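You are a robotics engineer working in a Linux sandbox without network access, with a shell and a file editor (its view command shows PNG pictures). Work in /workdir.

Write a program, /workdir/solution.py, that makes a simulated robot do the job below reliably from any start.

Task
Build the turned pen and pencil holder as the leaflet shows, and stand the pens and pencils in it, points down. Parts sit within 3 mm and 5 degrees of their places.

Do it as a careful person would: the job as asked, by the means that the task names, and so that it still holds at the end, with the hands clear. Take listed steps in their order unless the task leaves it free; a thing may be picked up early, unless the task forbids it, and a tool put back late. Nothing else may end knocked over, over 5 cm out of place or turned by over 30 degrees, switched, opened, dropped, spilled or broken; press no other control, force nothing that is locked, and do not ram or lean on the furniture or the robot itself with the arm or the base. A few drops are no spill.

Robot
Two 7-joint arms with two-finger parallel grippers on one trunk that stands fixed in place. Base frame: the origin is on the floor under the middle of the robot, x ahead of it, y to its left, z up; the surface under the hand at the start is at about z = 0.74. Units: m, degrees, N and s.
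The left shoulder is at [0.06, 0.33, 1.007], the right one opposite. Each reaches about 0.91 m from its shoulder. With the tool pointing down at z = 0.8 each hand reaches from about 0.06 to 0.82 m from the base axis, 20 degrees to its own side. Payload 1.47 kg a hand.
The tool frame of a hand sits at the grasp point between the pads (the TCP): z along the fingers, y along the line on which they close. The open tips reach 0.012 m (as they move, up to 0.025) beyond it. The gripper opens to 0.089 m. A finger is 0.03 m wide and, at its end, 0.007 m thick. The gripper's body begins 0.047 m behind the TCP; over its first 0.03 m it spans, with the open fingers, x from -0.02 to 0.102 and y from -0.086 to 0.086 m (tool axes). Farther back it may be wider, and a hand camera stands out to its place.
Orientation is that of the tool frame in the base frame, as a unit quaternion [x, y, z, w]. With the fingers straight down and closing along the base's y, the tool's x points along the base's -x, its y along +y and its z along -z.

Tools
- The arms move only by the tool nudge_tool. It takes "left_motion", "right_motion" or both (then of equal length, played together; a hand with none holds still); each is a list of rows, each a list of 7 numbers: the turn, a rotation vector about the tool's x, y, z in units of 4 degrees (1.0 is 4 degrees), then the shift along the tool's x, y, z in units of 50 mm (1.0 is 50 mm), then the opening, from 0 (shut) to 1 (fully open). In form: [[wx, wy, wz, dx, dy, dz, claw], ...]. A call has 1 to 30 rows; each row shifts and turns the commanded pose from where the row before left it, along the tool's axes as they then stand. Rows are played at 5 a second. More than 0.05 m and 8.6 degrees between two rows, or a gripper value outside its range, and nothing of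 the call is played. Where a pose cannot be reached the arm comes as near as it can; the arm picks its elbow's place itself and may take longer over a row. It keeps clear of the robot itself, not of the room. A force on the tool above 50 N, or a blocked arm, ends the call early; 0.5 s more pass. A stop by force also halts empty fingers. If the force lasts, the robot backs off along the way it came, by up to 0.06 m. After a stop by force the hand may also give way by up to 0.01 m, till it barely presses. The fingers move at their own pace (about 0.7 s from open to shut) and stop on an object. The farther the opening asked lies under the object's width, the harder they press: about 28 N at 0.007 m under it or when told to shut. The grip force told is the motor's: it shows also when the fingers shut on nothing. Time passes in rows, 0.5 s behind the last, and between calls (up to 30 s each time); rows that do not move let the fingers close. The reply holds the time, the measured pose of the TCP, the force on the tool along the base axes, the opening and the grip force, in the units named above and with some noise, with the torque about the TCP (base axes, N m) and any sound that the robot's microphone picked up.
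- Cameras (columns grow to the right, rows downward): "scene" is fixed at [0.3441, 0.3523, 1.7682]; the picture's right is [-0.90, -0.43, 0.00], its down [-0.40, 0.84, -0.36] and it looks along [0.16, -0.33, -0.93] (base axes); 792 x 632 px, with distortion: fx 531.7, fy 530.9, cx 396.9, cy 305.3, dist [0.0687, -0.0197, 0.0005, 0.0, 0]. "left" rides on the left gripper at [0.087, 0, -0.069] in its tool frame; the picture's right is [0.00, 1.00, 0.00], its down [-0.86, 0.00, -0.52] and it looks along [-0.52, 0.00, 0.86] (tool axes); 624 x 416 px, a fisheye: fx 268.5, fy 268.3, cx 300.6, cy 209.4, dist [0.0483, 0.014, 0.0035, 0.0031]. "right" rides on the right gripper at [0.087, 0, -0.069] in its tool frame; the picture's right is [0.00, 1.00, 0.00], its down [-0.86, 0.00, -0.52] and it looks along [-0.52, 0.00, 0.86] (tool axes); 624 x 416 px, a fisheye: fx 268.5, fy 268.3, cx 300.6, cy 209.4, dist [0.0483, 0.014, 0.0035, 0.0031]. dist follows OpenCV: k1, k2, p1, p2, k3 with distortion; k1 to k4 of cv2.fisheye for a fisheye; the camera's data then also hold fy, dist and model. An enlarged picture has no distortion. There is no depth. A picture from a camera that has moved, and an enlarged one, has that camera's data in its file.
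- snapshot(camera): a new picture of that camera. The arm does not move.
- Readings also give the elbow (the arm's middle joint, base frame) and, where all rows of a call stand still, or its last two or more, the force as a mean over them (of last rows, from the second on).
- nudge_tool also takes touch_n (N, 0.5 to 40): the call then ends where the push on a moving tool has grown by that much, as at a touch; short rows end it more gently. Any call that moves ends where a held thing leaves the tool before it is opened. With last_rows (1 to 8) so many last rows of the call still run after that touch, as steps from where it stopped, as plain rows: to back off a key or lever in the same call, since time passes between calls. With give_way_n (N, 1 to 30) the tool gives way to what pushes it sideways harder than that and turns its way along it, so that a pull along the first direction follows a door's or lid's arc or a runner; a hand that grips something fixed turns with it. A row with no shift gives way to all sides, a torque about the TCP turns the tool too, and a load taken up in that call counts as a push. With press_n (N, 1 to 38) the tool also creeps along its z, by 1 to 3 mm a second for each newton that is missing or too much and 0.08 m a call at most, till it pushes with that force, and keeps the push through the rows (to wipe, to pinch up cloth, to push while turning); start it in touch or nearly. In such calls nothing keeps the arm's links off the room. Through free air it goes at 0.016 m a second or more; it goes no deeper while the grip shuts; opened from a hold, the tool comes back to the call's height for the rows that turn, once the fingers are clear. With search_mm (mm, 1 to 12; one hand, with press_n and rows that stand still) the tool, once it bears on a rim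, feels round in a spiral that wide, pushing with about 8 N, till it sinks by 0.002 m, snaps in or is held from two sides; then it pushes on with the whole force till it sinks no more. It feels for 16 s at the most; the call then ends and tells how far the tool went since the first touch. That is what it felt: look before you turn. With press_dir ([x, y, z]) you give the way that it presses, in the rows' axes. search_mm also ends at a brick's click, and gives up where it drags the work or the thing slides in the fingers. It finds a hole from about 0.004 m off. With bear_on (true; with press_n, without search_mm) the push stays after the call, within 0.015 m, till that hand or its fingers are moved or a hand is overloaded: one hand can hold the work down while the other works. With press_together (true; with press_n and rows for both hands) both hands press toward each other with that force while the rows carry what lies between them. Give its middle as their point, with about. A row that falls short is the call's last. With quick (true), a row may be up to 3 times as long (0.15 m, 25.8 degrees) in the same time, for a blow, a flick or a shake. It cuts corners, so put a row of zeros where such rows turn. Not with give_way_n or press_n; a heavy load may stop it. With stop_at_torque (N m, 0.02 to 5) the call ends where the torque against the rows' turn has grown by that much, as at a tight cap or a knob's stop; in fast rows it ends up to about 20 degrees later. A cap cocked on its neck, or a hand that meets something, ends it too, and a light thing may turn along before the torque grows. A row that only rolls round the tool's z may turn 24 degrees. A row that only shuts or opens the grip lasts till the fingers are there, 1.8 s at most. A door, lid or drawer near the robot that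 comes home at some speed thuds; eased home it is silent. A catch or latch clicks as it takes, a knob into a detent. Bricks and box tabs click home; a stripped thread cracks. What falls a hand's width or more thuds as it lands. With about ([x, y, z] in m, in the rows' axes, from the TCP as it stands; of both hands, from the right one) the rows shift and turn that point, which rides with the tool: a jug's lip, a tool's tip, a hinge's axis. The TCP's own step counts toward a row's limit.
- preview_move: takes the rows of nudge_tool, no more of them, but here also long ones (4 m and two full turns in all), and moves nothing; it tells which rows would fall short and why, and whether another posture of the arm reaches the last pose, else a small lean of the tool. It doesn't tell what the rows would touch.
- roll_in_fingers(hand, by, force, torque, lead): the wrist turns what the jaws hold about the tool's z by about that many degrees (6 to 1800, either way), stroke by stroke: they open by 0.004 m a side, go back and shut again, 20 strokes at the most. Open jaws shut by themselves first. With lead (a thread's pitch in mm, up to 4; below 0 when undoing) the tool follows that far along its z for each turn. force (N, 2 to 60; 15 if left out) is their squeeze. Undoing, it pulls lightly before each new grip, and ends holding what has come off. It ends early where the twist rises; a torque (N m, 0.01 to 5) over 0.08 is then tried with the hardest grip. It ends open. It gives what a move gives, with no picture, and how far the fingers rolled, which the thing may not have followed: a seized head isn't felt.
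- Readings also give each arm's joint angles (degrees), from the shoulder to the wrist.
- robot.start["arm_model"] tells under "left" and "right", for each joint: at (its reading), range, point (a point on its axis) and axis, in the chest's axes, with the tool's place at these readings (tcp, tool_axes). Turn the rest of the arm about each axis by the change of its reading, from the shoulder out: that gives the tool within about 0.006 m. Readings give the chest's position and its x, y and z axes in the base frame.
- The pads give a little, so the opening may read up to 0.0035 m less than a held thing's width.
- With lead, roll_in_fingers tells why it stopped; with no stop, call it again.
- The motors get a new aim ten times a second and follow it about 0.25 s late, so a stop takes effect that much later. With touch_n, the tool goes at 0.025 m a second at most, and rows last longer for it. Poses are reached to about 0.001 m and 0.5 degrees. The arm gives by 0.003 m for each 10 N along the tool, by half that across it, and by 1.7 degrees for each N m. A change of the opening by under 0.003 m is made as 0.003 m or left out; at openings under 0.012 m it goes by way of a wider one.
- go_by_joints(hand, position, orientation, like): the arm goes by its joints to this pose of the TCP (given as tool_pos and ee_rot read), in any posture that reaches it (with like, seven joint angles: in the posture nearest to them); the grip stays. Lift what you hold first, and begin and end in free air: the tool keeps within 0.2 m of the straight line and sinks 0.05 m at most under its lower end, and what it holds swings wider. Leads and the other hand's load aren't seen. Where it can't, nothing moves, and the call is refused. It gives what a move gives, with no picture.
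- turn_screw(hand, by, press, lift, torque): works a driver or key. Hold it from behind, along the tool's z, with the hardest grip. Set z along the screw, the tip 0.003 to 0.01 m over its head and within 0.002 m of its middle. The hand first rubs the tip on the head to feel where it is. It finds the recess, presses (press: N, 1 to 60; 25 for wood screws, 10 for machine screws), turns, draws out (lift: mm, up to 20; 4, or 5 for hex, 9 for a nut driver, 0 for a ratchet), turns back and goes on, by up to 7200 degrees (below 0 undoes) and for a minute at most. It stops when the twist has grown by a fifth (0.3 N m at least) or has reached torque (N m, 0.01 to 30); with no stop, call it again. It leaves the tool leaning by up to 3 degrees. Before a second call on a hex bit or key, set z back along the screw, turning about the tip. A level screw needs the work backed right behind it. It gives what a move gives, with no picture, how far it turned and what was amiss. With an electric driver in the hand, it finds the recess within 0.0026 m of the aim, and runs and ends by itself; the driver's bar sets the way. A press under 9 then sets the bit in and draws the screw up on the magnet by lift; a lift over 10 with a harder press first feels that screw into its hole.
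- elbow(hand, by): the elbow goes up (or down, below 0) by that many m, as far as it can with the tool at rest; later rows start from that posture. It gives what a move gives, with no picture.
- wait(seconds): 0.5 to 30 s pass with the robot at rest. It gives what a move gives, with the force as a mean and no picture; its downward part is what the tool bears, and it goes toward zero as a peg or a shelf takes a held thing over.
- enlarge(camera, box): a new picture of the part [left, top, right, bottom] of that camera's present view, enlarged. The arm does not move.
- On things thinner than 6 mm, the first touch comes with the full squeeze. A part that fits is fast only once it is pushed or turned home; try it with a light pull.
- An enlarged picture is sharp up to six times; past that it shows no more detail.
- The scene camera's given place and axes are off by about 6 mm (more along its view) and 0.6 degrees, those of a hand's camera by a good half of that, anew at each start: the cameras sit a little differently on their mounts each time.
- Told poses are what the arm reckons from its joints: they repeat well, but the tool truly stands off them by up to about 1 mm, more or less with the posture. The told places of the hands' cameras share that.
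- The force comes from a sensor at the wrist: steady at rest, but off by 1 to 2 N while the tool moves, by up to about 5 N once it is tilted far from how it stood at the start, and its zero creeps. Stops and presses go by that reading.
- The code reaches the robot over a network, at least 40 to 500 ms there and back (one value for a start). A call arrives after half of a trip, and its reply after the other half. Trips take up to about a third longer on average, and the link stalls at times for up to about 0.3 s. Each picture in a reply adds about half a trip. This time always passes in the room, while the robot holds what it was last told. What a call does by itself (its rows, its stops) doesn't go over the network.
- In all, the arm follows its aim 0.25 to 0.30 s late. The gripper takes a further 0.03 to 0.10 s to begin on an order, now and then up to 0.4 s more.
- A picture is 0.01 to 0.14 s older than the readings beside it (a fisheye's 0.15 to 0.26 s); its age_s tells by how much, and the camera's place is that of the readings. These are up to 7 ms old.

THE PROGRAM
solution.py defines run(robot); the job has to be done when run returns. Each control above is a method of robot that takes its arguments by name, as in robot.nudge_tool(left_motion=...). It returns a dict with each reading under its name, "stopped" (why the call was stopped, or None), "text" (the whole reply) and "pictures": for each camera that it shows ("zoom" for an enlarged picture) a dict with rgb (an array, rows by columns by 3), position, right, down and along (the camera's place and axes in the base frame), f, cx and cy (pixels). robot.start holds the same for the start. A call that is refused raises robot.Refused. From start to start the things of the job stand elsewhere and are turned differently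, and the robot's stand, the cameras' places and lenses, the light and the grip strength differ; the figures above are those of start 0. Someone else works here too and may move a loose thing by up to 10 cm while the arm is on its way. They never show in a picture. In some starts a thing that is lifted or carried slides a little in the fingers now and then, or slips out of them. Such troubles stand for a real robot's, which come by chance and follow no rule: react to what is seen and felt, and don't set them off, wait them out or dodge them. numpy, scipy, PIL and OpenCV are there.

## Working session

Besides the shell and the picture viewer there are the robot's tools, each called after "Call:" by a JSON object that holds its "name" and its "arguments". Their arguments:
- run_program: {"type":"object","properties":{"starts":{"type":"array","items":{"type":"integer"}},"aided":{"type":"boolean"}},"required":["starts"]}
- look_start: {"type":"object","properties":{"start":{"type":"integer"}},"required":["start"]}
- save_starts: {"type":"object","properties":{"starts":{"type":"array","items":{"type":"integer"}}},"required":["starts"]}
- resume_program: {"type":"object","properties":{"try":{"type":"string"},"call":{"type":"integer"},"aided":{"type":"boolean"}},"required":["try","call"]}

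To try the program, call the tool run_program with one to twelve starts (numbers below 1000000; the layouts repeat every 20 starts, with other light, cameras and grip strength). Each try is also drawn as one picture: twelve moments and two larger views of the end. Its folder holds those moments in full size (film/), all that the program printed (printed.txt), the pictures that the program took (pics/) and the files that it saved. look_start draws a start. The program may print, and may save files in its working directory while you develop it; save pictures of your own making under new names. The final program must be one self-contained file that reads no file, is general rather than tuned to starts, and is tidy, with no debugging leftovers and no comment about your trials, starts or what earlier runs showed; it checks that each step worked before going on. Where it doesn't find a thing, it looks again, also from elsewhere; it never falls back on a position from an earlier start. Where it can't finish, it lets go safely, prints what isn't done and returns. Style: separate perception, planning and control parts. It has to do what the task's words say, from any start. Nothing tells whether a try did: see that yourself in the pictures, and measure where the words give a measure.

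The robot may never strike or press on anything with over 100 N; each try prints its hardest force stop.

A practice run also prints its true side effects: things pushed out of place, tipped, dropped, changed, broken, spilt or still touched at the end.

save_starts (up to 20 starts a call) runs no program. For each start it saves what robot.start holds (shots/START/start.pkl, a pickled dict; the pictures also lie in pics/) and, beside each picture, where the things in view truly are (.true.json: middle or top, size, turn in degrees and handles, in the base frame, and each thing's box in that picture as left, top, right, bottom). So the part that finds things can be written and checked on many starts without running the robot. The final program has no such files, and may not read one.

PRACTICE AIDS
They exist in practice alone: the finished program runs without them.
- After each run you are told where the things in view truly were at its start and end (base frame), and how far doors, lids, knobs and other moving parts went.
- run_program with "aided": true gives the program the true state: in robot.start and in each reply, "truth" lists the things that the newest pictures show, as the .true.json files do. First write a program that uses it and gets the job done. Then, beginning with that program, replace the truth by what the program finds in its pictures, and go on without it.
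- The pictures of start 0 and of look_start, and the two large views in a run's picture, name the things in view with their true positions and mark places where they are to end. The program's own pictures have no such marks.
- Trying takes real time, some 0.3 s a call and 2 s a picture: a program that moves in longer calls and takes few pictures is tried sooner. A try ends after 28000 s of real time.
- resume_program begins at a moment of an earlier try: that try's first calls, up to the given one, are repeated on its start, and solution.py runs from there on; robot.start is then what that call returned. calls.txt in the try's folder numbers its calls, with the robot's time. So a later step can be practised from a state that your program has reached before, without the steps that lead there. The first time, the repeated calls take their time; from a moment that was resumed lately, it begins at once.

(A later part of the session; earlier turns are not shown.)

```bash
cd /workdir; cat src/30_planning.py; cat src/40_control.py; cat dev/rec.py dev/build.py
```

```text
# ======================================================================================================================
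# Planning
# ======================================================================================================================

HOVER = 0.05   # from this far over a station the hand looks before it goes down


@dataclass(eq=False)
class Thing:
    kind: Kind
    pose: Pose
    placed: bool = False


class World:
    """What is known of the things on the table."""

    def __init__(self):
        self.things = []

    def all(self, kind, placed=None):
        return [t for t in self.things if t.kind is kind and placed in (None, t.placed)]

    def one(self, kind, placed=None):
        return next(iter(self.all(kind, placed)), None)

    def solids(self, *without):
        return [(t.kind.shape, t.pose) for t in self.things if t not in without]

    def spheres(self, *without):
        found = [np.c_[pose(shape.spheres()[:, :3] * MM), shape.spheres()[:, 3] * MM] for shape, pose in self.solids(*without)]
        return np.concatenate([np.zeros((0, 4)), *found])

    def support(self, kind):
        """The thing that a part of this kind is set into."""
        below = TOP if kind.slender else BASE if kind in (FOOT, DISH) else STACK[STACK.index(kind) - 1]
        return self.one(below, placed=True)

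    def seat(self, kind, hole=0):
        """Where a part of this kind belongs, by the present pose of its support."""
        support, base = self.support(kind), self.one(BASE)
        if kind.slender:
            mouth = support.pose(np.array([*TOP.shape.holes[hole][0], TOP.shape.FACE]) * MM)
            return upright(mouth - Z * HOLDER_DEPTH * MM)
        along = {FOOT: BASE.shape.BIG[0], DISH: BASE.shape.SMALL[0]}.get(kind, 0)
        return upright(support.pose(np.array([along, 0, support.kind.shape.height]) * MM) - Z * kind.shoulder * MM, base.pose.yaw)

    def move_assembly(self, member, pose):
        """Takes a new pose for one member of the holder; the others go along."""
        base = self.one(BASE)
        swing = wrap(pose.yaw - member.pose.yaw) if member is base else 0
        change = upright(pose.p, swing) @ Pose(-member.pose.p)
        for thing in self.things:
            if thing.placed:
                thing.pose = change @ thing.pose
        member.pose = pose


class Arm:
    """An arm's kinematics, for many poses at once."""
    EASY_POSTURE = (0, 0, 0, 120, 0, 40, 0)

    def __init__(self, start, hand):
        model, chest = start["arm_model"][hand], Pose(start["chest position"], np.array(start["chest axes"]).T)
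        self.zero, self.limits = np.radians(model["at"]), np.radians(model["range"])
        self.points, self.axes = chest(model["point"]), unit(np.array(model["axis"]) @ chest.R.T)
        self.tool = chest @ Pose(model["tcp"], Rotation.from_matrix(np.array(model["tool_axes"]).T).as_matrix())
        self.shoulder = self.points[1]

    def forward(self, angles):
        """The tools' places and orientations, and the joints' places and axes."""
        rotation, shift, points, axes = np.tile(np.eye(3), (len(angles), 1, 1)), np.zeros((len(angles), 3)), [], []
        for point, axis, angle in zip(self.points, self.axes, (angles - self.zero).T):
            points.append(rotation @ point + shift)
            axes.append(rotation @ axis)
            rotation = rotation @ Rotation.from_rotvec(angle[:, None] * axis).as_matrix()
            shift = points[-1] - rotation @ point
        return rotation @ self.tool.p + shift, rotation @ self.tool.R, np.stack(points, 1), np.stack(axes, 1)

    def solve(self, tools):
        """Joint angles near the easy posture for these tool poses, and whether each pose is met."""
        places, turns = np.array([t.p for t in tools]), np.array([t.R for t in tools])
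        angles = np.tile(np.radians(self.EASY_POSTURE), (len(tools), 1))
        angles[:, 0] = np.arctan2(*(places - self.shoulder).T[1::-1])
        for step in range(40):
            place, rotation, points, axes = self.forward(angles)
            error = np.hstack([places - place, 0.25 * Rotation.from_matrix(turns @ rotation.transpose(0, 2, 1)).as_rotvec()])
            rates = np.concatenate([np.cross(axes, place[:, None] - points), 0.25 * axes], 2)
            inverse = rates @ np.linalg.inv(rates.transpose(0, 2, 1) @ rates + 2e-4 * np.eye(6))
            relax = angles * [0, 0, -0.3, 0, -0.1, 0, 0] * (step < 28)
            change = relax + np.einsum("nij,nj->ni", inverse, error - np.einsum("nij,ni->nj", rates, relax))
            angles = np.clip(angles + change / np.maximum(1, np.abs(change).max(1, keepdims=True) / 0.3), *self.limits.T)
        return angles, np.linalg.norm(error, axis=1) < MM

    def strain(self, tools):
        """For each tool pose a cost that grows toward the arm's limits and singular postures, and the forearm's points."""
        angles, met = self.solve(tools)
        margin = np.degrees(np.minimum(angles - self.limits[:, 0], self.limits[:, 1] - angles).min(1))
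        elbow, wrist = np.degrees(angles[:, 3]), np.degrees(np.abs(angles[:, 5]))
        cost = (np.maximum(0, 25 - margin) / 10) ** 2 + (np.maximum(0, elbow - 135) / 12) ** 2 + np.maximum(0, 15 - wrist) / 10
        joints = self.forward(angles)[2]
        forearm = np.concatenate([np.linspace(joints[:, a], joints[:, a + 1], 6, axis=1) for a in (3, 4, 5)], 1)
        return np.where(met & (margin > 4), cost, np.inf), forearm


def leaning_tool(azimuth, tilt):
    """The orientation of a tool that points down and leans its tip toward the azimuth, its camera on that side."""
    return turn(Z, azimuth) @ turn(Y, -tilt) @ np.diag([1.0, -1.0, -1.0])


def standing_grip(kind, tilt, yaw=0.0):
    """A part's pose in the tool frame when it is taken, standing, with the tool at this tilt."""
    orientation = leaning_tool(0, tilt)
    short_of_axis = min(Gripper.HALF_PAD * np.cos(np.radians(tilt)), 3 / np.tan(np.radians(tilt)))
    corner = orientation @ [-Gripper.HALF_PAD, 0, Gripper.tip_at(kind.width)]
    tool = Pose((np.array([-short_of_axis, 0, kind.grip_height]) - corner) * MM, orientation)
    return tool.inverse() @ upright((0, 0, 0), yaw)


def clearance(tool, gripper, spheres, load=None):
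    """The gap (mm) between the hand, with its load given as (shape, pose in the tool frame), and the obstacles."""
    near = spheres[np.linalg.norm(spheres[:, :3] - tool(-0.06 * Z), axis=1) < 0.27]
    points, radii = tool.inverse()(near[:, :3]) / MM, near[:, 3] / MM
    gaps = gripper.distance(points)
    if load is not None:
        shape, grip = load
        local = grip.inverse()(points * MM) / MM - shape.height / 2 * Z
        outside = np.stack([np.hypot(local[:, 0], local[:, 1]) - shape.radius, np.abs(local[:, 2]) - shape.height / 2], 1)
        gaps = np.minimum(gaps, np.linalg.norm(np.maximum(outside, 0), axis=1) + np.minimum(outside.max(1), 0))
    return min((gaps - radii).min(initial=np.inf), (tool(gripper.corners * MM)[..., 2].min() - TABLE) / MM)


@dataclass
class Station:
    """A tool pose at which a part is taken or set down, reached from straight above."""
    tool: Pose
    cost: float


class Planner:
    FOREARM_RADIUS = 0.06
    CARRY_GAP = 15.0

    def __init__(self, start, world):
        self.arms, self.world = {hand: Arm(start, hand) for hand in HANDS}, world

    def stations(self, hand, thing, grips, pose, rise, opening, beside=()):
        """For each grip, the best station with the thing at this pose or an equivalent one; None if there is none.

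        The arm must also reach the pose rise higher. Contact with the things listed in beside is expected."""
        arm, kind = self.arms[hand], thing.kind
        outward, options = heading(pose.p - arm.shoulder), []
        for index, grip in enumerate(grips):
            for yaw in np.arange(0, 360, kind.period or 10):
                tool = pose @ upright((0, 0, 0), yaw) @ grip.inverse()
                swing = abs(wrap(heading(np.cross(Z, tool.R[:, 1])) - outward))
                if swing <= 100:
                    options.append((index, tool, (swing / 45) ** 2))
        best = [None] * len(grips)
        if not options:
            return best
        low, forearms = arm.strain([tool for _, tool, _ in options])
        high, _ = arm.strain([tool.shifted(Z * rise) for _, tool, _ in options])
        spheres, gripper = self.world.spheres(thing, *beside), Gripper(opening)
        for k in np.argsort(np.maximum(low, high) + [option[2] for option in options]):
            index, tool, cost = options[k]
            cost += max(low[k], high[k])
            if not np.isfinite(cost) or (best[index] and best[index].cost <= cost):
                continue
            gap = min(clearance(tool.shifted(Z * up), gripper, spheres) for up in (0, 0.02, 0.05))
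            forearm_gap = (np.linalg.norm(forearms[k][:, None] - spheres[::3, :3], axis=2)).min(initial=np.inf)
            cost += (max(0, 9 - gap) / 3.5) ** 2
            if gap > 1.5 and forearm_gap > self.FOREARM_RADIUS and (best[index] is None or cost < best[index].cost):
                best[index] = Station(tool, cost)
        return best

    def highest_between(self, thing, a, b):
        """The height that a carried thing's underside has to keep between two places."""
        spheres, way = self.world.spheres(thing), (b - a)[:2]
        share = np.clip((spheres[:, :2] - a[:2]) @ way / max(way @ way, 1e-9), 0, 1)
        close = np.linalg.norm(spheres[:, :2] - a[:2] - share[:, None] * way, axis=1) < (thing.kind.shape.radius + 25) * MM
        return (spheres[close, 2] + spheres[close, 3]).max(initial=TABLE) + (self.CARRY_GAP + 10) * MM

    def setting(self, hand, thing, grips, seat, start):
        """Stations for setting a thing that comes from start down at the seat."""
        kind = thing.kind
        rise = self.highest_between(thing, start, seat.p) - seat.p[2]
        beside = [self.world.support(kind)] if kind in STACK[1:] else []
        return self.stations(hand, thing, grips, seat, rise, kind.release, beside)

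    def transfer(self, thing, seat):
        """The hand, grip and station with which the thing is best taken to the seat, or None."""
        kind, plans = thing.kind, []
        tilts = [t for t in range(10, 60, 5) if t <= 35 or not kind.slender]
        choices = list(itertools.product(tilts, np.arange(0, kind.period, 12) if kind.period else (0,)))
        grips = [standing_grip(kind, *choice) for choice in choices]
        rise = max(self.highest_between(thing, thing.pose.p, seat.p) - thing.pose.p[2], HOVER)
        for hand in HANDS:
            if max(level_distance(p, self.arms[hand].shoulder) for p in (thing.pose.p, seat.p)) > 0.93:
                continue
            takes = self.stations(hand, thing, grips, thing.pose, rise, kind.opening)
            sets = self.setting(hand, thing, grips, seat, thing.pose.p)
            plans += [(take.cost + put.cost + ((tilt - 23) / 12) ** 2, hand, grip, take)
                      for (tilt, _), grip, take, put in zip(choices, grips, takes, sets) if take and put]
        return min(plans, key=lambda plan: plan[0]) if plans else None

    def arc(self, hand, start, goal, height):
        """Level poses from over the start to over the goal, swung round the shoulder so that they stay in reach."""
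        centre = self.arms[hand].shoulder
        radii = [level_distance(pose.p, centre) for pose in (start, goal)]
        first, swing = heading(start.p - centre), wrap(heading(goal.p - centre) - heading(start.p - centre))
        relative = turn(Z, -swing) @ goal.R @ start.R.T
        rest = Rotation.from_matrix(relative).as_rotvec()
        count = int(max(level_distance(start.p, goal.p) / 0.02, start.angle_to(goal) / 6)) + 2
        return [Pose([*(centre + np.interp(s, (0, 1), radii) * turn(Z, first + s * swing) @ X)[:2], height],
                     turn(Z, s * swing) @ Rotation.from_rotvec(s * rest).as_matrix() @ start.R) for s in np.linspace(0, 1, count)]

    def route(self, hand, start, goal, opening, carried=None, grip=None):
        """Poses that lead up from the start, across at the lowest safe height and down to the goal."""
        spheres, gripper = self.world.spheres(carried), Gripper(opening)
        load = None if carried is None else (carried.kind.shape, grip)
        gap = self.CARRY_GAP if carried else 2 * self.CARRY_GAP
        for height in np.arange(max(start.p[2], goal.p[2]), 1.3, 0.01):
            across = self.arc(hand, start, goal, height)
            if all(clearance(pose, gripper, spheres, load) >= gap for pose in across):
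                break
        return [*across, goal]


# ======================================================================================================================
# Control
# ======================================================================================================================

class Setback(Exception):
    """A step went otherwise than planned; it can be begun anew after a fresh look."""


class Rig:
    """The robot's arms and hand cameras."""

    def __init__(self, robot):
        self.robot, self.state = robot, robot.start
        pictures = robot.start["pictures"]
        self.mounts = {hand: self.tool(hand).inverse() @ camera_pose(pictures[hand]) for hand in HANDS}
        self.lenses = {hand: Lens(pictures[hand]) for hand in HANDS}
        self.asked_opening = {hand: self.opening(hand) for hand in HANDS}

    def call(self, control, **arguments):
        reply = getattr(self.robot, control)(**arguments)
        self.state = {**self.state, **reply}
        return reply

    def tool(self, hand):
        return Pose(self.state[f"{hand}_tool_pos"], Rotation.from_quat(self.state[f"{hand}_ee_rot"]).as_matrix())

    def eye(self, hand):
        return self.tool(hand) @ self.mounts[hand]

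    def opening(self, hand):
        return self.state[f"{hand}_grip_width"] / MM

    def force(self, hand):
        return np.array(self.state[f"{hand}_contact_force"], float)

    def row(self, hand, start=None, end=None):
        step = Pose() if start is None else start.inverse() @ end
        twist = Rotation.from_matrix(step.R).as_rotvec(degrees=True)
        claw = np.clip(self.asked_opening[hand] / Gripper.FULL_OPENING, 0, 1)
        return [float(value) for value in (*twist / 4, *step.p / 0.05, claw)]

    def follow(self, hand, poses, stride=30.0, **options):
        """Leads the tool through the poses, at most stride mm in a row. False if the robot stopped the move."""
        path = [self.tool(hand)]
        for pose in poses:
            last = path[-1]
            count = int(np.ceil(max(np.linalg.norm(pose.p - last.p) / (stride * MM), last.angle_to(pose) / 6, 1e-9)))
            twist = Rotation.from_matrix(last.R.T @ pose.R).as_rotvec()
            path += [Pose(last.p + s * (pose.p - last.p), last.R @ Rotation.from_rotvec(s * twist).as_matrix())
                     for s in np.arange(1, count + 1) / count]
        for first in range(1, len(path), 28):
< truncated lines 283-347 >
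...nd), goal, self.rig.opening(hand), carried, grip)
        if not self.rig.follow(hand, route, 25 if carried else 40):
            raise Setback(f"the {hand} hand was held up on its way")

    def park(self, hand):
        if hand not in self.parked:
            home = self.lookout(hand, *self.LOOKOUTS[0][0])
            self.travel(hand, home)
            self.rig.unwind(hand, home, self.posture(hand, home))
            self.parked.add(hand)

    def posture(self, hand, tool):
        return np.degrees(self.planner.arms[hand].solve([tool])[0][0]).tolist()

    # ---- Looking -----------------------------------------------------------------------------------------------------

    def prepare(self):
        """Brings the arms into their working posture and finds out how the cameras sit on the hands."""
        for hand in HANDS:
            home = self.lookout(hand, *self.LOOKOUTS[0][0])
            self.rig.unwind(hand, home, self.posture(hand, home))
            self.parked.add(hand)
        for hand in HANDS:
            shots = []
            for opening in (22, 54, Gripper.FULL_OPENING):
                self.rig.set_opening(hand, opening)
                outline = Gripper(opening).silhouette()[0]
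                around = self.rig.tool(hand)(np.concatenate([outline + 0.01 * s * axis for axis in (X, Y) for s in (1, -1)]))
                shots.append((self.rig.close_picture(hand, around), self.rig.opening(hand)))
            fit = calibrate_mount(self.rig.mounts[hand], shots)
            self.rig.mounts[hand] = fit.pose

    def best_camera(self, shape, pose):
        """The hand whose camera has the best sight of a solid."""
        def merit(hand):
            eye, points = self.rig.eye(hand), pose(circle(shape.radius, shape.height, count=24)[0] * MM)
            pixels, lens = self.rig.lenses[hand].project(eye.inverse()(points)), self.rig.lenses[hand]
            seen = ((pixels > 0) & (pixels < lens.size * [1, 0.88])).all(1)
            seen &= ~Gripper(self.rig.opening(hand)).hides(self.rig.tool(hand), points, eye.p)
            return seen.mean() * unit(eye.p - pose.p)[2]

        return max(HANDS, key=merit)

    def survey(self, lookouts):
        views = []
        for spot in lookouts:
            for hand in HANDS:
                if not (hand in self.parked and spot == self.LOOKOUTS[0][0]):
                    self.travel(hand, self.lookout(hand, *spot))
            views += [self.rig.wide_view(hand) for hand in HANDS]
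        table, world = TableMap(views), self.world
        pose = table.search(standing_pattern(LEAFLET), range(-30, 31, 3), near=((0.9, 0), 400))[0][1]
        fit = locate(views, LEAFLET.shape, pose, (8, 15, 0), (0, 0, 2))
        world.things = [t for t in world.things if t.placed] + [Thing(LEAFLET, fit.pose)]
        for kind in (PEN, PENCIL):
            places = table.search(standing_pattern(kind), count=3, apart=25)
            world.things += [Thing(kind, pose.shifted(Z * RACK.shape.FLOOR * MM)) for score, pose in places if score > 0.4]
        row = [t.pose.p for t in world.things if t.kind.slender]
        pose = table.search(standing_pattern(RACK), range(0, 180, 4), near=(np.mean(row, 0), 110))[0][1]
        world.things.append(Thing(RACK, locate(views, RACK.shape, pose, (8, 8, 0), (0, 0, 3)).pose))
        close_views, found = [], []
        for kind in (BASE, *STACK, DISH):
            places = table.search(standing_pattern(kind), range(0, 180, 10) if kind is BASE else (0,), count=4, apart=50)
            for score, pose in places:
                if score < max(0.3, 0.7 * places[0][0]):
                    break
                view = next((v for p, r, v in close_views if level_distance(p, pose.p) < 0.015 and r >= kind.shape.radius), None)
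                if view is None:
                    view = self.rig.close_view(self.best_camera(kind.shape, pose), [(kind.shape, pose)], 20, world.solids())
                    close_views.append((pose.p, kind.shape.radius, view))
                fit = recognise([view], kind, pose)
                found.append((fit.quality + 0.3 * score, kind, fit))
        for merit, kind, fit in sorted(found, key=lambda entry: -entry[0]):
            taken = any(level_distance(t.pose.p, fit.pose.p) < 0.05 for t in world.things if not t.kind.slender)
            if fit.quality > self.SEEN and not world.one(kind) and not taken:
                world.things.append(Thing(kind, fit.pose, placed=kind is BASE))

    def look_at(self, hand, thing, shift, twist=(0, 0, 0), load=()):
        """Fits a thing near its known pose in a new enlarged picture."""
        shape = thing.kind.shape
        view = self.rig.close_view(hand, [(shape, thing.pose)], np.max(shift) + 4, self.world.solids(thing) + list(load))
        return locate([view], shape, thing.pose, shift, twist)

    # ---- Handling ----------------------------------------------------------------------------------------------------

    def take(self, hand, thing, grip, station):
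        rig, kind = self.rig, thing.kind
        twist = (1.5, 1.5, 0) if kind.slender else (0, 0, 6 if kind.period else 0)
        rig.set_opening(hand, kind.opening)
        self.travel(hand, station.tool.shifted(Z * HOVER))
        held = station.tool.inverse() @ thing.pose
        fit = self.look_at(hand, thing, (10, 10, 2), twist)
        if fit.quality < self.SEEN:
            raise Setback(f"the {kind.name} isn't where it was")
        thing.pose = fit.pose
        goal = upright(fit.pose.p, fit.pose.yaw) @ upright((0, 0, 0), 0) @ held.inverse()
        if kind.slender:
            goal = goal.shifted((fit.pose.R[:, 2] - Z) * kind.grip_height * MM)
        rig.follow(hand, [goal.shifted(Z * HOVER * 0.6)])
        if not rig.follow(hand, [goal.shifted(Z * HOVER * 0.5), goal], 5, touch_n=7):
            raise Setback(f"the fingers met something at the {kind.name}")
        rig.settle(hand, goal)
        fit = self.look_at(hand, thing, (3, 3, 2), twist)
        thing.pose = fit.pose
        rig.set_opening(hand, max(kind.width - 9, 0))
        if abs(rig.opening(hand) - kind.width) > 2.5:
            raise Setback(f"the fingers missed the {kind.name}")
        grip = rig.tool(hand).inverse() @ thing.pose
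        rig.follow(hand, [rig.tool(hand).shifted(Z * (0.06 if kind.slender else 0.02))], 10)
        return self.grip_seen(hand, thing, grip)

    def grip_seen(self, hand, thing, grip):
        """The thing's pose in the tool frame as the camera shows it now."""
        kind = thing.kind
        if abs(self.rig.opening(hand) - kind.width) > 3.5:
            raise Setback(f"the {kind.name} has left the fingers")
        thing.pose = self.rig.tool(hand) @ grip
        pivot = Z * (kind.grip_height + 6) * MM
        view = self.rig.close_view(hand, [(kind.shape, thing.pose)], 10)
        fit = locate([view], kind.shape, thing.pose, 3, (3, 3, 4 if kind.period else 0), pivot)
        thing.pose = fit.pose
        return self.rig.tool(hand).inverse() @ fit.pose

    def put(self, hand, thing, grip, hole):
        rig, world, kind = self.rig, self.world, thing.kind
        support = world.support(kind)
        seat = world.seat(kind, hole)
        station = self.planner.setting(hand, thing, [grip], seat, thing.pose.p)[0]
        if station is None:
            raise Setback(f"the {kind.name} can't be set down as it is held")
        rise = self.planner.highest_between(thing, seat.p, seat.p) - seat.p[2]
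        back = np.cross(station.tool.R[:, 1], Z) * (kind.shape.radius + 35) * MM
        stand_off = station.tool.shifted(Z * rise + back)
        while clearance(stand_off, Gripper(kind.width), world.spheres(thing), (kind.shape, grip)) < Planner.CARRY_GAP:
            stand_off = stand_off.shifted(Z * 0.01)
        self.travel(hand, stand_off, thing, grip)
        grip = self.grip_seen(hand, thing, grip)
        fit = self.look_at(hand, support, (8, 8, 3), (0, 0, 4 if support.kind.period else 0))
        if fit.quality < self.SEEN:
            raise Setback(f"the {support.kind.name} isn't where it was")
        world.move_assembly(support, fit.pose)
        seat = world.seat(kind, hole)
        swing = wrap((station.tool @ grip).yaw - seat.yaw)
        seat = seat @ upright((0, 0, 0), swing - wrap(swing, kind.period) if kind.period else swing)
        entry = (HOLDER_DEPTH if kind.slender else kind.shoulder) * MM
        goal = seat @ grip.inverse()
        rig.follow(hand, [Pose([*goal.p[:2], rig.tool(hand).p[2]], goal.R), goal.shifted(Z * (entry + 0.008))], 15)
        grip = self.grip_seen(hand, thing, grip)
        goal = seat @ grip.inverse()
        rig.settle(hand, goal.shifted(Z * (entry + 0.005)))
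        if kind.slender:
            rig.follow(hand, [goal.shifted(Z * (entry - 0.025))], 2, touch_n=4)
            rig.follow(hand, [goal.shifted(Z * 0.01)], 5, touch_n=4)
        rig.follow(hand, [goal.shifted(-Z * 0.003)], 1, touch_n=5)
        rig.call("wait", seconds=0.5)
        self.note("contact", hand, goal)
        if not kind.slender:
            down = (rig.tool(hand).R.T @ -Z).tolist()
            rig.call("nudge_tool", **{f"{hand}_motion": [rig.row(hand)] * 8}, press_n=12, press_dir=down)
            self.note("pressed", hand, goal)
        rig.set_opening(hand, kind.release)
        rig.follow(hand, [rig.tool(hand).shifted(Z * HOVER)], 10)
        thing.pose, thing.placed = seat, True
        fit = self.look_at(hand, thing, (3, 3, 6), (3, 3, 4 if kind.period else 0))
        self.note("seated", hand, None, (fit.pose.p - seat.p) / MM, fit.pose.lean)

    def note(self, *arguments):
        pass

    def build(self):
        self.prepare()
        self.survey(self.LOOKOUTS[0])
        for number, kind in enumerate(STEPS):
            hole = (2 * len(self.world.all(kind, True)) + (kind is PENCIL)) if kind.slender else 0
            for attempt in range(3):
                try:
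                    thing = min(self.world.all(kind, placed=False), key=lambda t: t.pose.p[0])
                    cost, hand, grip, station = self.planner.transfer(thing, self.world.seat(kind, hole))
                    self.park(HANDS[1 - HANDS.index(hand)])
                    grip = self.take(hand, thing, grip, station)
                    self.put(hand, thing, grip, hole)
                    break
                except Setback as setback:
                    print(setback)
                    self.rig.set_opening(hand, 89)
                    self.rig.follow(hand, [self.rig.tool(hand).shifted(Z * 0.05)])
                    self.survey(self.LOOKOUTS[0])
        for hand in HANDS:
            self.park(hand)


def run(robot):
    Job(robot).build()


# ---- development recorder -------------------------------------------------------------------------------------------
import os, pickle, time, traceback
_LOG = open('trace.txt', 'w'); _S = dict(n=0, rig=None, truth=None, fits=[])
def _log(*a):
    print(*[np.round(x, 2).tolist() if isinstance(x, np.ndarray) else round(float(x), 2) if isinstance(x, (float, np.floating)) else x for x in a], file=_LOG, flush=True)
_call = Rig.call
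def _rcall(self, control, **kw):
    _S['rig'] = self; _S['n'] += 1
    r = _call(self, control, **kw)
    if r.get('truth') and r.get('pictures'): _S['truth'] = r['truth']
    if r.get('stopped'): _log('  #%d' % _S['n'], 'STOPPED', r['stopped'])
    for line in r['text'].split('\n'):
        if any(w in line.lower() for w in ('sound', 'thud', 'click', 'heard', 'search', 'press')): _log('  #%d' % _S['n'], 'TEXT', line[:300])
    return r
Rig.call = _rcall
_follow = Rig.follow
def _rfollow(self, hand, poses, stride=30.0, **o):
    p0 = self.tool(hand).p; ok = _follow(self, hand, poses, stride, **o); t = self.tool(hand)
    _log('  #%d' % _S['n'], 'move', hand[0], '%.1fmm' % (np.linalg.norm(poses[-1].p - p0) / MM), 'err', (t.p - poses[-1].p) / MM, t.angle_to(poses[-1]), 'F', self.force(hand), '' if ok else 'NOT OK', o or '', np.round(self.state[hand + '_joint angles']).astype(int) if len(poses) > 3 else '')
    return ok
Rig.follow = _rfollow
_NAMES = {id(k.shape): k.name for k in (BASE, *STEPS, RACK, LEAFLET)}
_locate = locate
def locate(views, shape, pose, *a, **kw):
    fit = _locate(views, shape, pose, *a, **kw); name = _NAMES.get(id(shape), '?'); err = ''
    tn = {'pen': 'turned pen', 'pencil': 'green pencil', 'rack': 'drying block'}.get(name, name)
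    T = [t for t in _S['truth'] or [] if t['name'] == tn]
    if T:
        c = fit.pose(Z * shape.height / 2 * MM); t = min(T, key=lambda t: np.linalg.norm(c - t['centre']))
        err = 'TRUTH d=%s tilt %s' % (np.round((c - t['centre']) / MM, 1).tolist(), t['tilt']) + (' dyaw %.1f' % wrap(fit.pose.yaw - t['yaw'], 120) if name in ('drilled top', 'desk base') else '')
    _log('  #%d' % _S['n'], 'fit', name, 'q', fit.quality, 'n', fit.count, 'moved', (fit.pose.p - pose.p) / MM, 'lean', fit.pose.lean, err)
    if len(views) == 1:
        v = views[0]; last = _S['fits'][-1] if _S['fits'] else None
        if last and last['n'] == _S['n'] and last['name'] == name and last['q'] >= fit.quality: return fit
        im = np.clip(255 * (v.rgb / 255) ** 0.75, 0, 255).astype(np.uint8)[:, :, ::-1].copy()
        for u in v.project(shape.edges(fit.pose, v.pose.p, v.blockers)[0]):
            if np.abs(u).max() < 3000: cv2.circle(im, (int(round(u[0])), int(round(u[1]))), 1, (255, 255, 0), -1)
        cv2.putText(im, '%d %s q%.2f' % (_S['n'], name, fit.quality), (5, 20), 0, .7, (0, 255, 255), 2)
        cv2.imwrite('fit_%03d_%s.jpg' % (_S['n'], name.replace(' ', '_')), im)
        _S['fits'].append(dict(n=_S['n'], name=name, q=fit.quality, cam=(v.pose.p, v.pose.R), start=(pose.p, pose.R), fit=(fit.pose.p, fit.pose.R), args=(a, kw), truth=_S['truth'],
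                               blockers=[(_NAMES.get(id(s)) or s.half * 2, p.p, p.R) for s, p in v.blockers], lens=(v.lens.focal, v.lens.centre, v.lens.fisheye)))
    return fit
def _note(self, tag, hand=None, goal=None, *rest):
    _log('#%d' % _S['n'], tag.upper(), hand, *([(self.rig.tool(hand).p - goal.p) / MM, 'F', self.rig.force(hand)] if goal else []), *rest)
Job.note = _note
_transfer = Planner.transfer
def _rtransfer(self, thing, *a, **kw):
    t = time.time(); r = _transfer(self, thing, *a, **kw)
    _log('#%d' % _S['n'], 'PLAN', thing.kind.name, thing.pose.p, r and (round(r[0], 1), r[1], 'tilt %.0f' % (180 - r[3].tool.lean), 'az %.0f' % heading(np.cross(Z, r[3].tool.R[:, 1]))), '%.1fs' % (time.time() - t))
    return r
Planner.transfer = _rtransfer
_run = run
def run(robot):
    try: _run(robot)
    except Exception: _log(traceback.format_exc()); print(traceback.format_exc()[-600:])
    pickle.dump(_S['fits'], open('fits.pkl', 'wb'))
import glob,sys
src=''.join(open(f).read() for f in sorted(glob.glob('/workdir/src/*.py')))
open('/workdir/dev/sol.py','w').write(src)
if len(sys.argv)>1:
    extra='' if sys.argv[1]=='final' else ''.join(open('/workdir/dev/'+f).read() for f in sys.argv[1:])
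    open('/workdir/solution.py','w').write(src+extra)
```

```bash
cd /workdir; sed -n 50,125p src/40_control.py; cat dev/util.py; cat shots/0/pics/000_scene.true.json | head -c 3500
```

```text
            twist = Rotation.from_matrix(last.R.T @ pose.R).as_rotvec()
            path += [Pose(last.p + s * (pose.p - last.p), last.R @ Rotation.from_rotvec(s * twist).as_matrix())
                     for s in np.arange(1, count + 1) / count]
        for first in range(1, len(path), 28):
            part = [self.tool(hand), *path[first:first + 28]]
            rows = [self.row(hand, a, b) for a, b in zip(part, part[1:])]
            if self.call("nudge_tool", **{f"{hand}_motion": rows + [self.row(hand)] * 2}, **options)["stopped"]:
                return False
            if np.linalg.norm(self.tool(hand).p - part[-1].p) > 8 * MM or self.tool(hand).angle_to(part[-1]) > 2:
                return False
        return True

    def settle(self, hand, goal, tolerance=0.35):
        """Takes up the small error that a move leaves."""
        for _ in range(3):
            if np.linalg.norm(self.tool(hand).p - goal.p) < tolerance * MM and self.tool(hand).angle_to(goal) < 0.3:
                break
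            self.follow(hand, [goal])

    def set_opening(self, hand, opening):
        self.asked_opening[hand] = opening
        self.call("nudge_tool", **{f"{hand}_motion": [self.row(hand)] * 3})

    def unwind(self, hand, goal, posture):
        """Goes to a pose in free air by the joints, which puts the arm into the given posture."""
        quaternion = Rotation.from_matrix(goal.R).as_quat()
        self.call("go_by_joints", hand=hand, position=goal.p.tolist(), orientation=quaternion.tolist(), like=list(posture))
        self.call("wait", seconds=0.5)

    def view(self, hand, picture, blockers):
        return View(picture, self.eye(hand), [(Gripper(self.opening(hand)), self.tool(hand)), *blockers])

    def wide_view(self, hand, blockers=()):
        return self.view(hand, self.call("snapshot", camera=hand)["pictures"][hand], blockers)

    def close_picture(self, hand, points):
        """An enlarged picture that holds these points, as far as the camera sees them."""
        lens = self.lenses[hand]
        pixels = lens.project(self.eye(hand).inverse()(points))
        middle, half = (pixels.min(0) + pixels.max(0)) / 2, max(np.ptp(pixels, axis=0).max() / 2, 45)
        middle = np.clip(middle, 20, lens.size - 20)
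        box = np.r_[np.maximum(middle - half, 0), np.minimum(middle + half, lens.size)]
        return self.call("enlarge", camera=hand, box=[int(v) for v in box])["pictures"]["zoom"]

    def close_view(self, hand, solids, margin, blockers=()):
        """An enlarged view of these (shape, pose) pairs with a margin (mm) round them."""
        points = [pose(circle(shape.radius + margin, z, count=12)[0] * MM) for shape, pose in solids for z in (0, shape.height)]
        return self.view(hand, self.close_picture(hand, np.concatenate(points)), blockers)


class Job:
    LOOKOUTS = [((0.42, 0.47, 0), (0.50, 0.20, -10)), ((0.36, 0.25, -20), (0.60, 0.32, 10))]
    LOOKOUT_HEIGHT, LOOKOUT_TILT = 1.10, 30
    SEEN = 0.33

    def __init__(self, robot):
        self.rig, self.world = Rig(robot), World()
        self.planner = Planner(robot.start, self.world)
        self.parked = set()

    # ---- Getting about -----------------------------------------------------------------------------------------------

    def lookout(self, hand, x, y, azimuth):
        side = 1 if hand == "left" else -1
        return Pose((x, side * y, self.LOOKOUT_HEIGHT), leaning_tool(side * azimuth, self.LOOKOUT_TILT))

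    def travel(self, hand, goal, carried=None, grip=None):
        self.parked.discard(hand)
        route = self.planner.route(hand, self.rig.tool(hand), goal, self.rig.opening(hand), carried, grip)
        if not self.rig.follow(hand, route, 25 if carried else 40):
            raise Setback(f"the {hand} hand was held up on its way")

    def park(self, hand):
        if hand not in self.parked:
            home = self.lookout(hand, *self.LOOKOUTS[0][0])
            self.travel(hand, home)
import json,cv2,glob,pickle,numpy as np,sys
sys.path.insert(0,'/workdir/dev')
np.set_printoptions(precision=4,suppress=True,linewidth=160)
def load(f):
    d={k:(np.array(v) if isinstance(v,list) else v) for k,v in json.load(open(f[:-4]+'.json')).items()}; d['rgb']=cv2.imread(f)[:,:,::-1].copy(); return d
def save(f,im): cv2.imwrite(f,np.ascontiguousarray(im[:,:,::-1]) if im.ndim==3 else im)
def mosaic(ims,cols):
    h=max(i.shape[0] for i in ims); w=max(i.shape[1] for i in ims); rows=-(-len(ims)//cols)
    o=np.zeros((rows*h,cols*w,3),np.uint8)
    for k,i in enumerate(ims):
        if i.ndim==2: i=np.dstack([i]*3)
        o[k//cols*h:k//cols*h+i.shape[0],k%cols*w:k%cols*w+i.shape[1]]=i
    return o
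def loadlog(d):
    L=pickle.load(open(d+'/log.pkl','rb'))
    log=L['log'] if isinstance(L,dict) else L
    for l in log:
        p=l['pic']
        if p['rgb'].ndim<3: p['rgb']=cv2.imdecode(p['rgb'],1)
    return L
RUNS=sorted(glob.glob('/workdir/runs/00[78]_*/log.pkl')); RUNS=[r[:-8] for r in RUNS]
{"time_s": 0.0, "things": [{"name": "desk base", "centre": [0.594, -0.001, 0.75], "size": [0.19, 0.11, 0.02], "yaw": -93.0, "tilt": 0, "foot_top_z": [0.74, 0.76], "box": [321, 250, 373, 336]}, {"name": "cup foot", "centre": [0.575, 0.192, 0.76], "size": [0.08, 0.08, 0.041], "yaw": 80.0, "tilt": 0, "foot_top_z": [0.74, 0.781], "box": [300, 354, 345, 400]}, {"name": "walnut band", "centre": [0.702, 0.379, 0.748], "size": [0.08, 0.08, 0.016], "yaw": 139.0, "tilt": 0, "foot_top_z": [0.74, 0.756], "box": [189, 417, 236, 463]}, {"name": "tall maple ring", "centre": [0.717, 0.221, 0.757], "size": [0.08, 0.08, 0.035], "yaw": -96.0, "tilt": 0, "foot_top_z": [0.74, 0.775], "box": [227, 337, 273, 382]}, {"name": "red band", "centre": [0.433, 0.389, 0.748], "size": [0.08, 0.08, 0.016], "yaw": 44.0, "tilt": 0, "foot_top_z": [0.74, 0.756], "box": [317, 489, 363, 540]}, {"name": "grooved cup rim", "centre": [0.406, 0.056, 0.751], "size": [0.08, 0.08, 0.023], "yaw": 76.0, "tilt": 0, "foot_top_z": [0.74, 0.763], "box": [434, 347, 454, 373]}, {"name": "drilled top", "centre": [0.504, -0.203, 0.76], "size": [0.077, 0.077, 0.039], "yaw": -49.0, "tilt": 0, "foot_top_z": [0.74, 0.779], "box": [431, 213, 460, 238]}, {"name": "paper clip dish", "centre": [0.733, -0.133, 0.752], "size": [0.056, 0.056, 0.025], "yaw": -149.0, "tilt": 0, "foot_top_z": [0.74, 0.765], "box": [317, 201, 345, 227]}, {"name": "turned pen", "centre": [0.623, -0.256, 0.819], "size": [0.011, 0.011, 0.145], "yaw": 89.0, "tilt":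 1, "foot_top_z": [0.746, 0.891], "box": [399, 149, 405, 184]}, {"name": "green pencil", "centre": [0.661, -0.255, 0.826], "size": [0.008, 0.008, 0.16], "yaw": 89.0, "tilt": 1, "foot_top_z": [0.746, 0.906], "box": [383, 137, 387, 175]}, {"name": "turned pen", "centre": [0.702, -0.257, 0.819], "size": [0.011, 0.011, 0.145], "yaw": 89.0, "tilt": 1, "foot_top_z": [0.746, 0.891], "box": [365, 134, 372, 169]}, {"name": "green pencil", "centre": [0.742, -0.256, 0.826], "size": [0.008, 0.008, 0.16], "yaw": 89.0, "tilt": 1, "foot_top_z": [0.746, 0.906], "box": [346, 122, 354, 161]}, {"name": "turned pen", "centre": [0.782, -0.259, 0.819], "size": [0.011, 0.011, 0.145], "yaw": 89.0, "tilt": 1, "foot_top_z": [0.746, 0.891], "box": [330, 119, 339, 155]}, {"name": "green pencil", "centre": [0.821, -0.259, 0.826], "size": [0.008, 0.008, 0.16], "yaw": 89.0, "tilt": 1, "foot_top_z": [0.746, 0.906], "box": [312, 106, 322, 147]}, {"name": "star knob", "centre": [0.515, -0.465, 0.752], "size": [0.05, 0.05, 0.024], "yaw": 90.0, "tilt": 0, "foot_top_z": [0.74, 0.764], "box": [473, 125, 495, 146]}]}
```

View /workdir/start0/pics/000_scene.png

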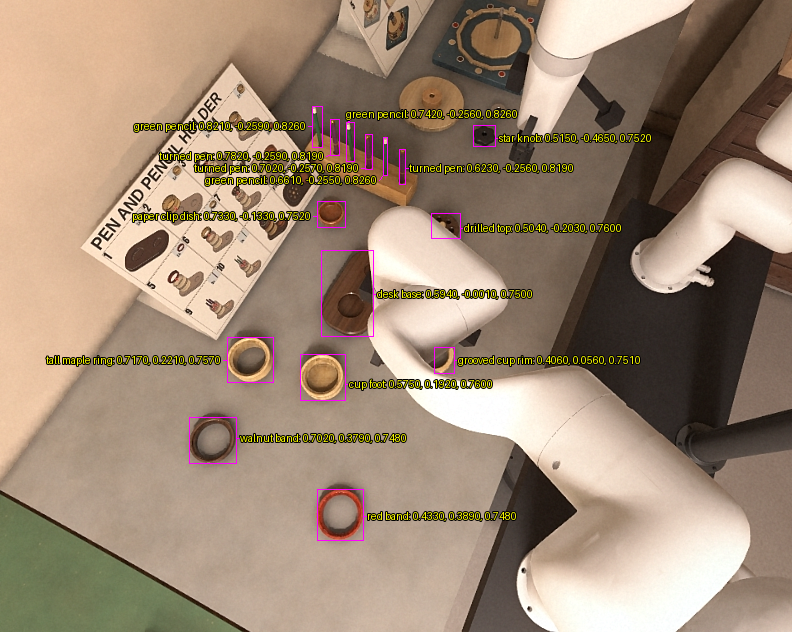

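```bash
cd /workdir; python3 dev/build.py rec.py; python3 -c "import ast;ast.parse(open('solution.py').read())"
```

```text
(no output)
```

Call:
{"name": "run_program", "arguments": {"starts": [0], "aided": true}}

```text
start 0: the program ran to its end; ended at 349 s after 189 calls; force stops 0; side effects: none; picture: runs/009_start0/film.png
truly, at the start (base frame, m): desk base middle [0.594, -0.001, 0.75], turned -93.0 degrees; cup foot middle [0.575, 0.192, 0.76], turned 80.0 degrees; walnut band middle [0.702, 0.379, 0.748], turned 139.0 degrees; tall maple ring middle [0.717, 0.221, 0.757], turned -96.0 degrees; red band middle [0.433, 0.389, 0.748], turned 44.0 degrees; grooved cup rim middle [0.406, 0.056, 0.751], turned 76.0 degrees; drilled top middle [0.504, -0.203, 0.76], turned -49.0 degrees; paper clip dish middle [0.733, -0.133, 0.752], turned -149.0 degrees; turned pen middle [0.623, -0.256, 0.819], turned 89.0 degrees; green pencil middle [0.661, -0.255, 0.826], turned 89.0 degrees; turned pen middle [0.702, -0.257, 0.819], turned 89.0 degrees; green pencil middle [0.742, -0.256, 0.826], turned 89.0 degrees; turned pen middle [0.782, -0.259, 0.819], turned 89.0 degrees; green pencil middle [0.821, -0.259, 0.826], turned 89.0 degrees; star knob middle [0.515, -0.465, 0.752], turned 90.0 degrees
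truly, at the end (base frame, m): desk base middle [0.595, -0.001, 0.75], turned -93.0 degrees; cup foot middle [0.597, 0.037, 0.773], turned 69.0 degrees; walnut band middle [0.597, 0.036, 0.797], turned 108.0 degrees; tall maple ring middle [0.598, 0.036, 0.817], turned -119.0 degrees; red band middle [0.433, 0.389, 0.748], turned 44.0 degrees; grooved cup rim middle [0.406, 0.056, 0.751], turned 76.0 degrees; drilled top middle [0.504, -0.203, 0.76], turned -49.0 degrees; paper clip dish middle [0.733, -0.133, 0.752], turned -149.0 degrees; turned pen middle [0.623, -0.256, 0.819], turned 89.0 degrees; green pencil middle [0.661, -0.255, 0.826], turned 89.0 degrees; turned pen middle [0.702, -0.257, 0.819], turned 89.0 degrees; green pencil middle [0.742, -0.256, 0.826], turned 89.0 degrees; turned pen middle [0.782, -0.259, 0.819], turned 89.0 degrees; green pencil middle [0.821, -0.259, 0.826], turned 89.0 degrees; drying block middle [0.723, -0.257, 0.765], turned -91.0 degrees; star knob middle [0.515, -0.465, 0.752], turned 90.0 degrees
the right hand was held up on its way
the right hand was held up on its way
the right hand was held up on its way
y: _run(robot)
         ~~~~^^^^^^^
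  File "solution.py", line 1193, in run
    Job(robot).build()
    ~~~~~~~~~~~~~~~~^^
  File "solution.py", line 1178, in build
    cost, hand, grip, station = self.planner.transfer(thing, self.world.seat(kind, hole))
                                                             ~~~~~~~~~~~~~~~^^^^^^^^^^^^
  File "solution.py", line 702, in seat
    return upright(support.pose(np.array([along, 0, support.kind.shape.height]) * MM) - Z * kind.shoulder * MM, base.pose.yaw)
                   ^^^^^^^^^^^^
AttributeError: 'NoneType' object has no attribute 'pose'
```

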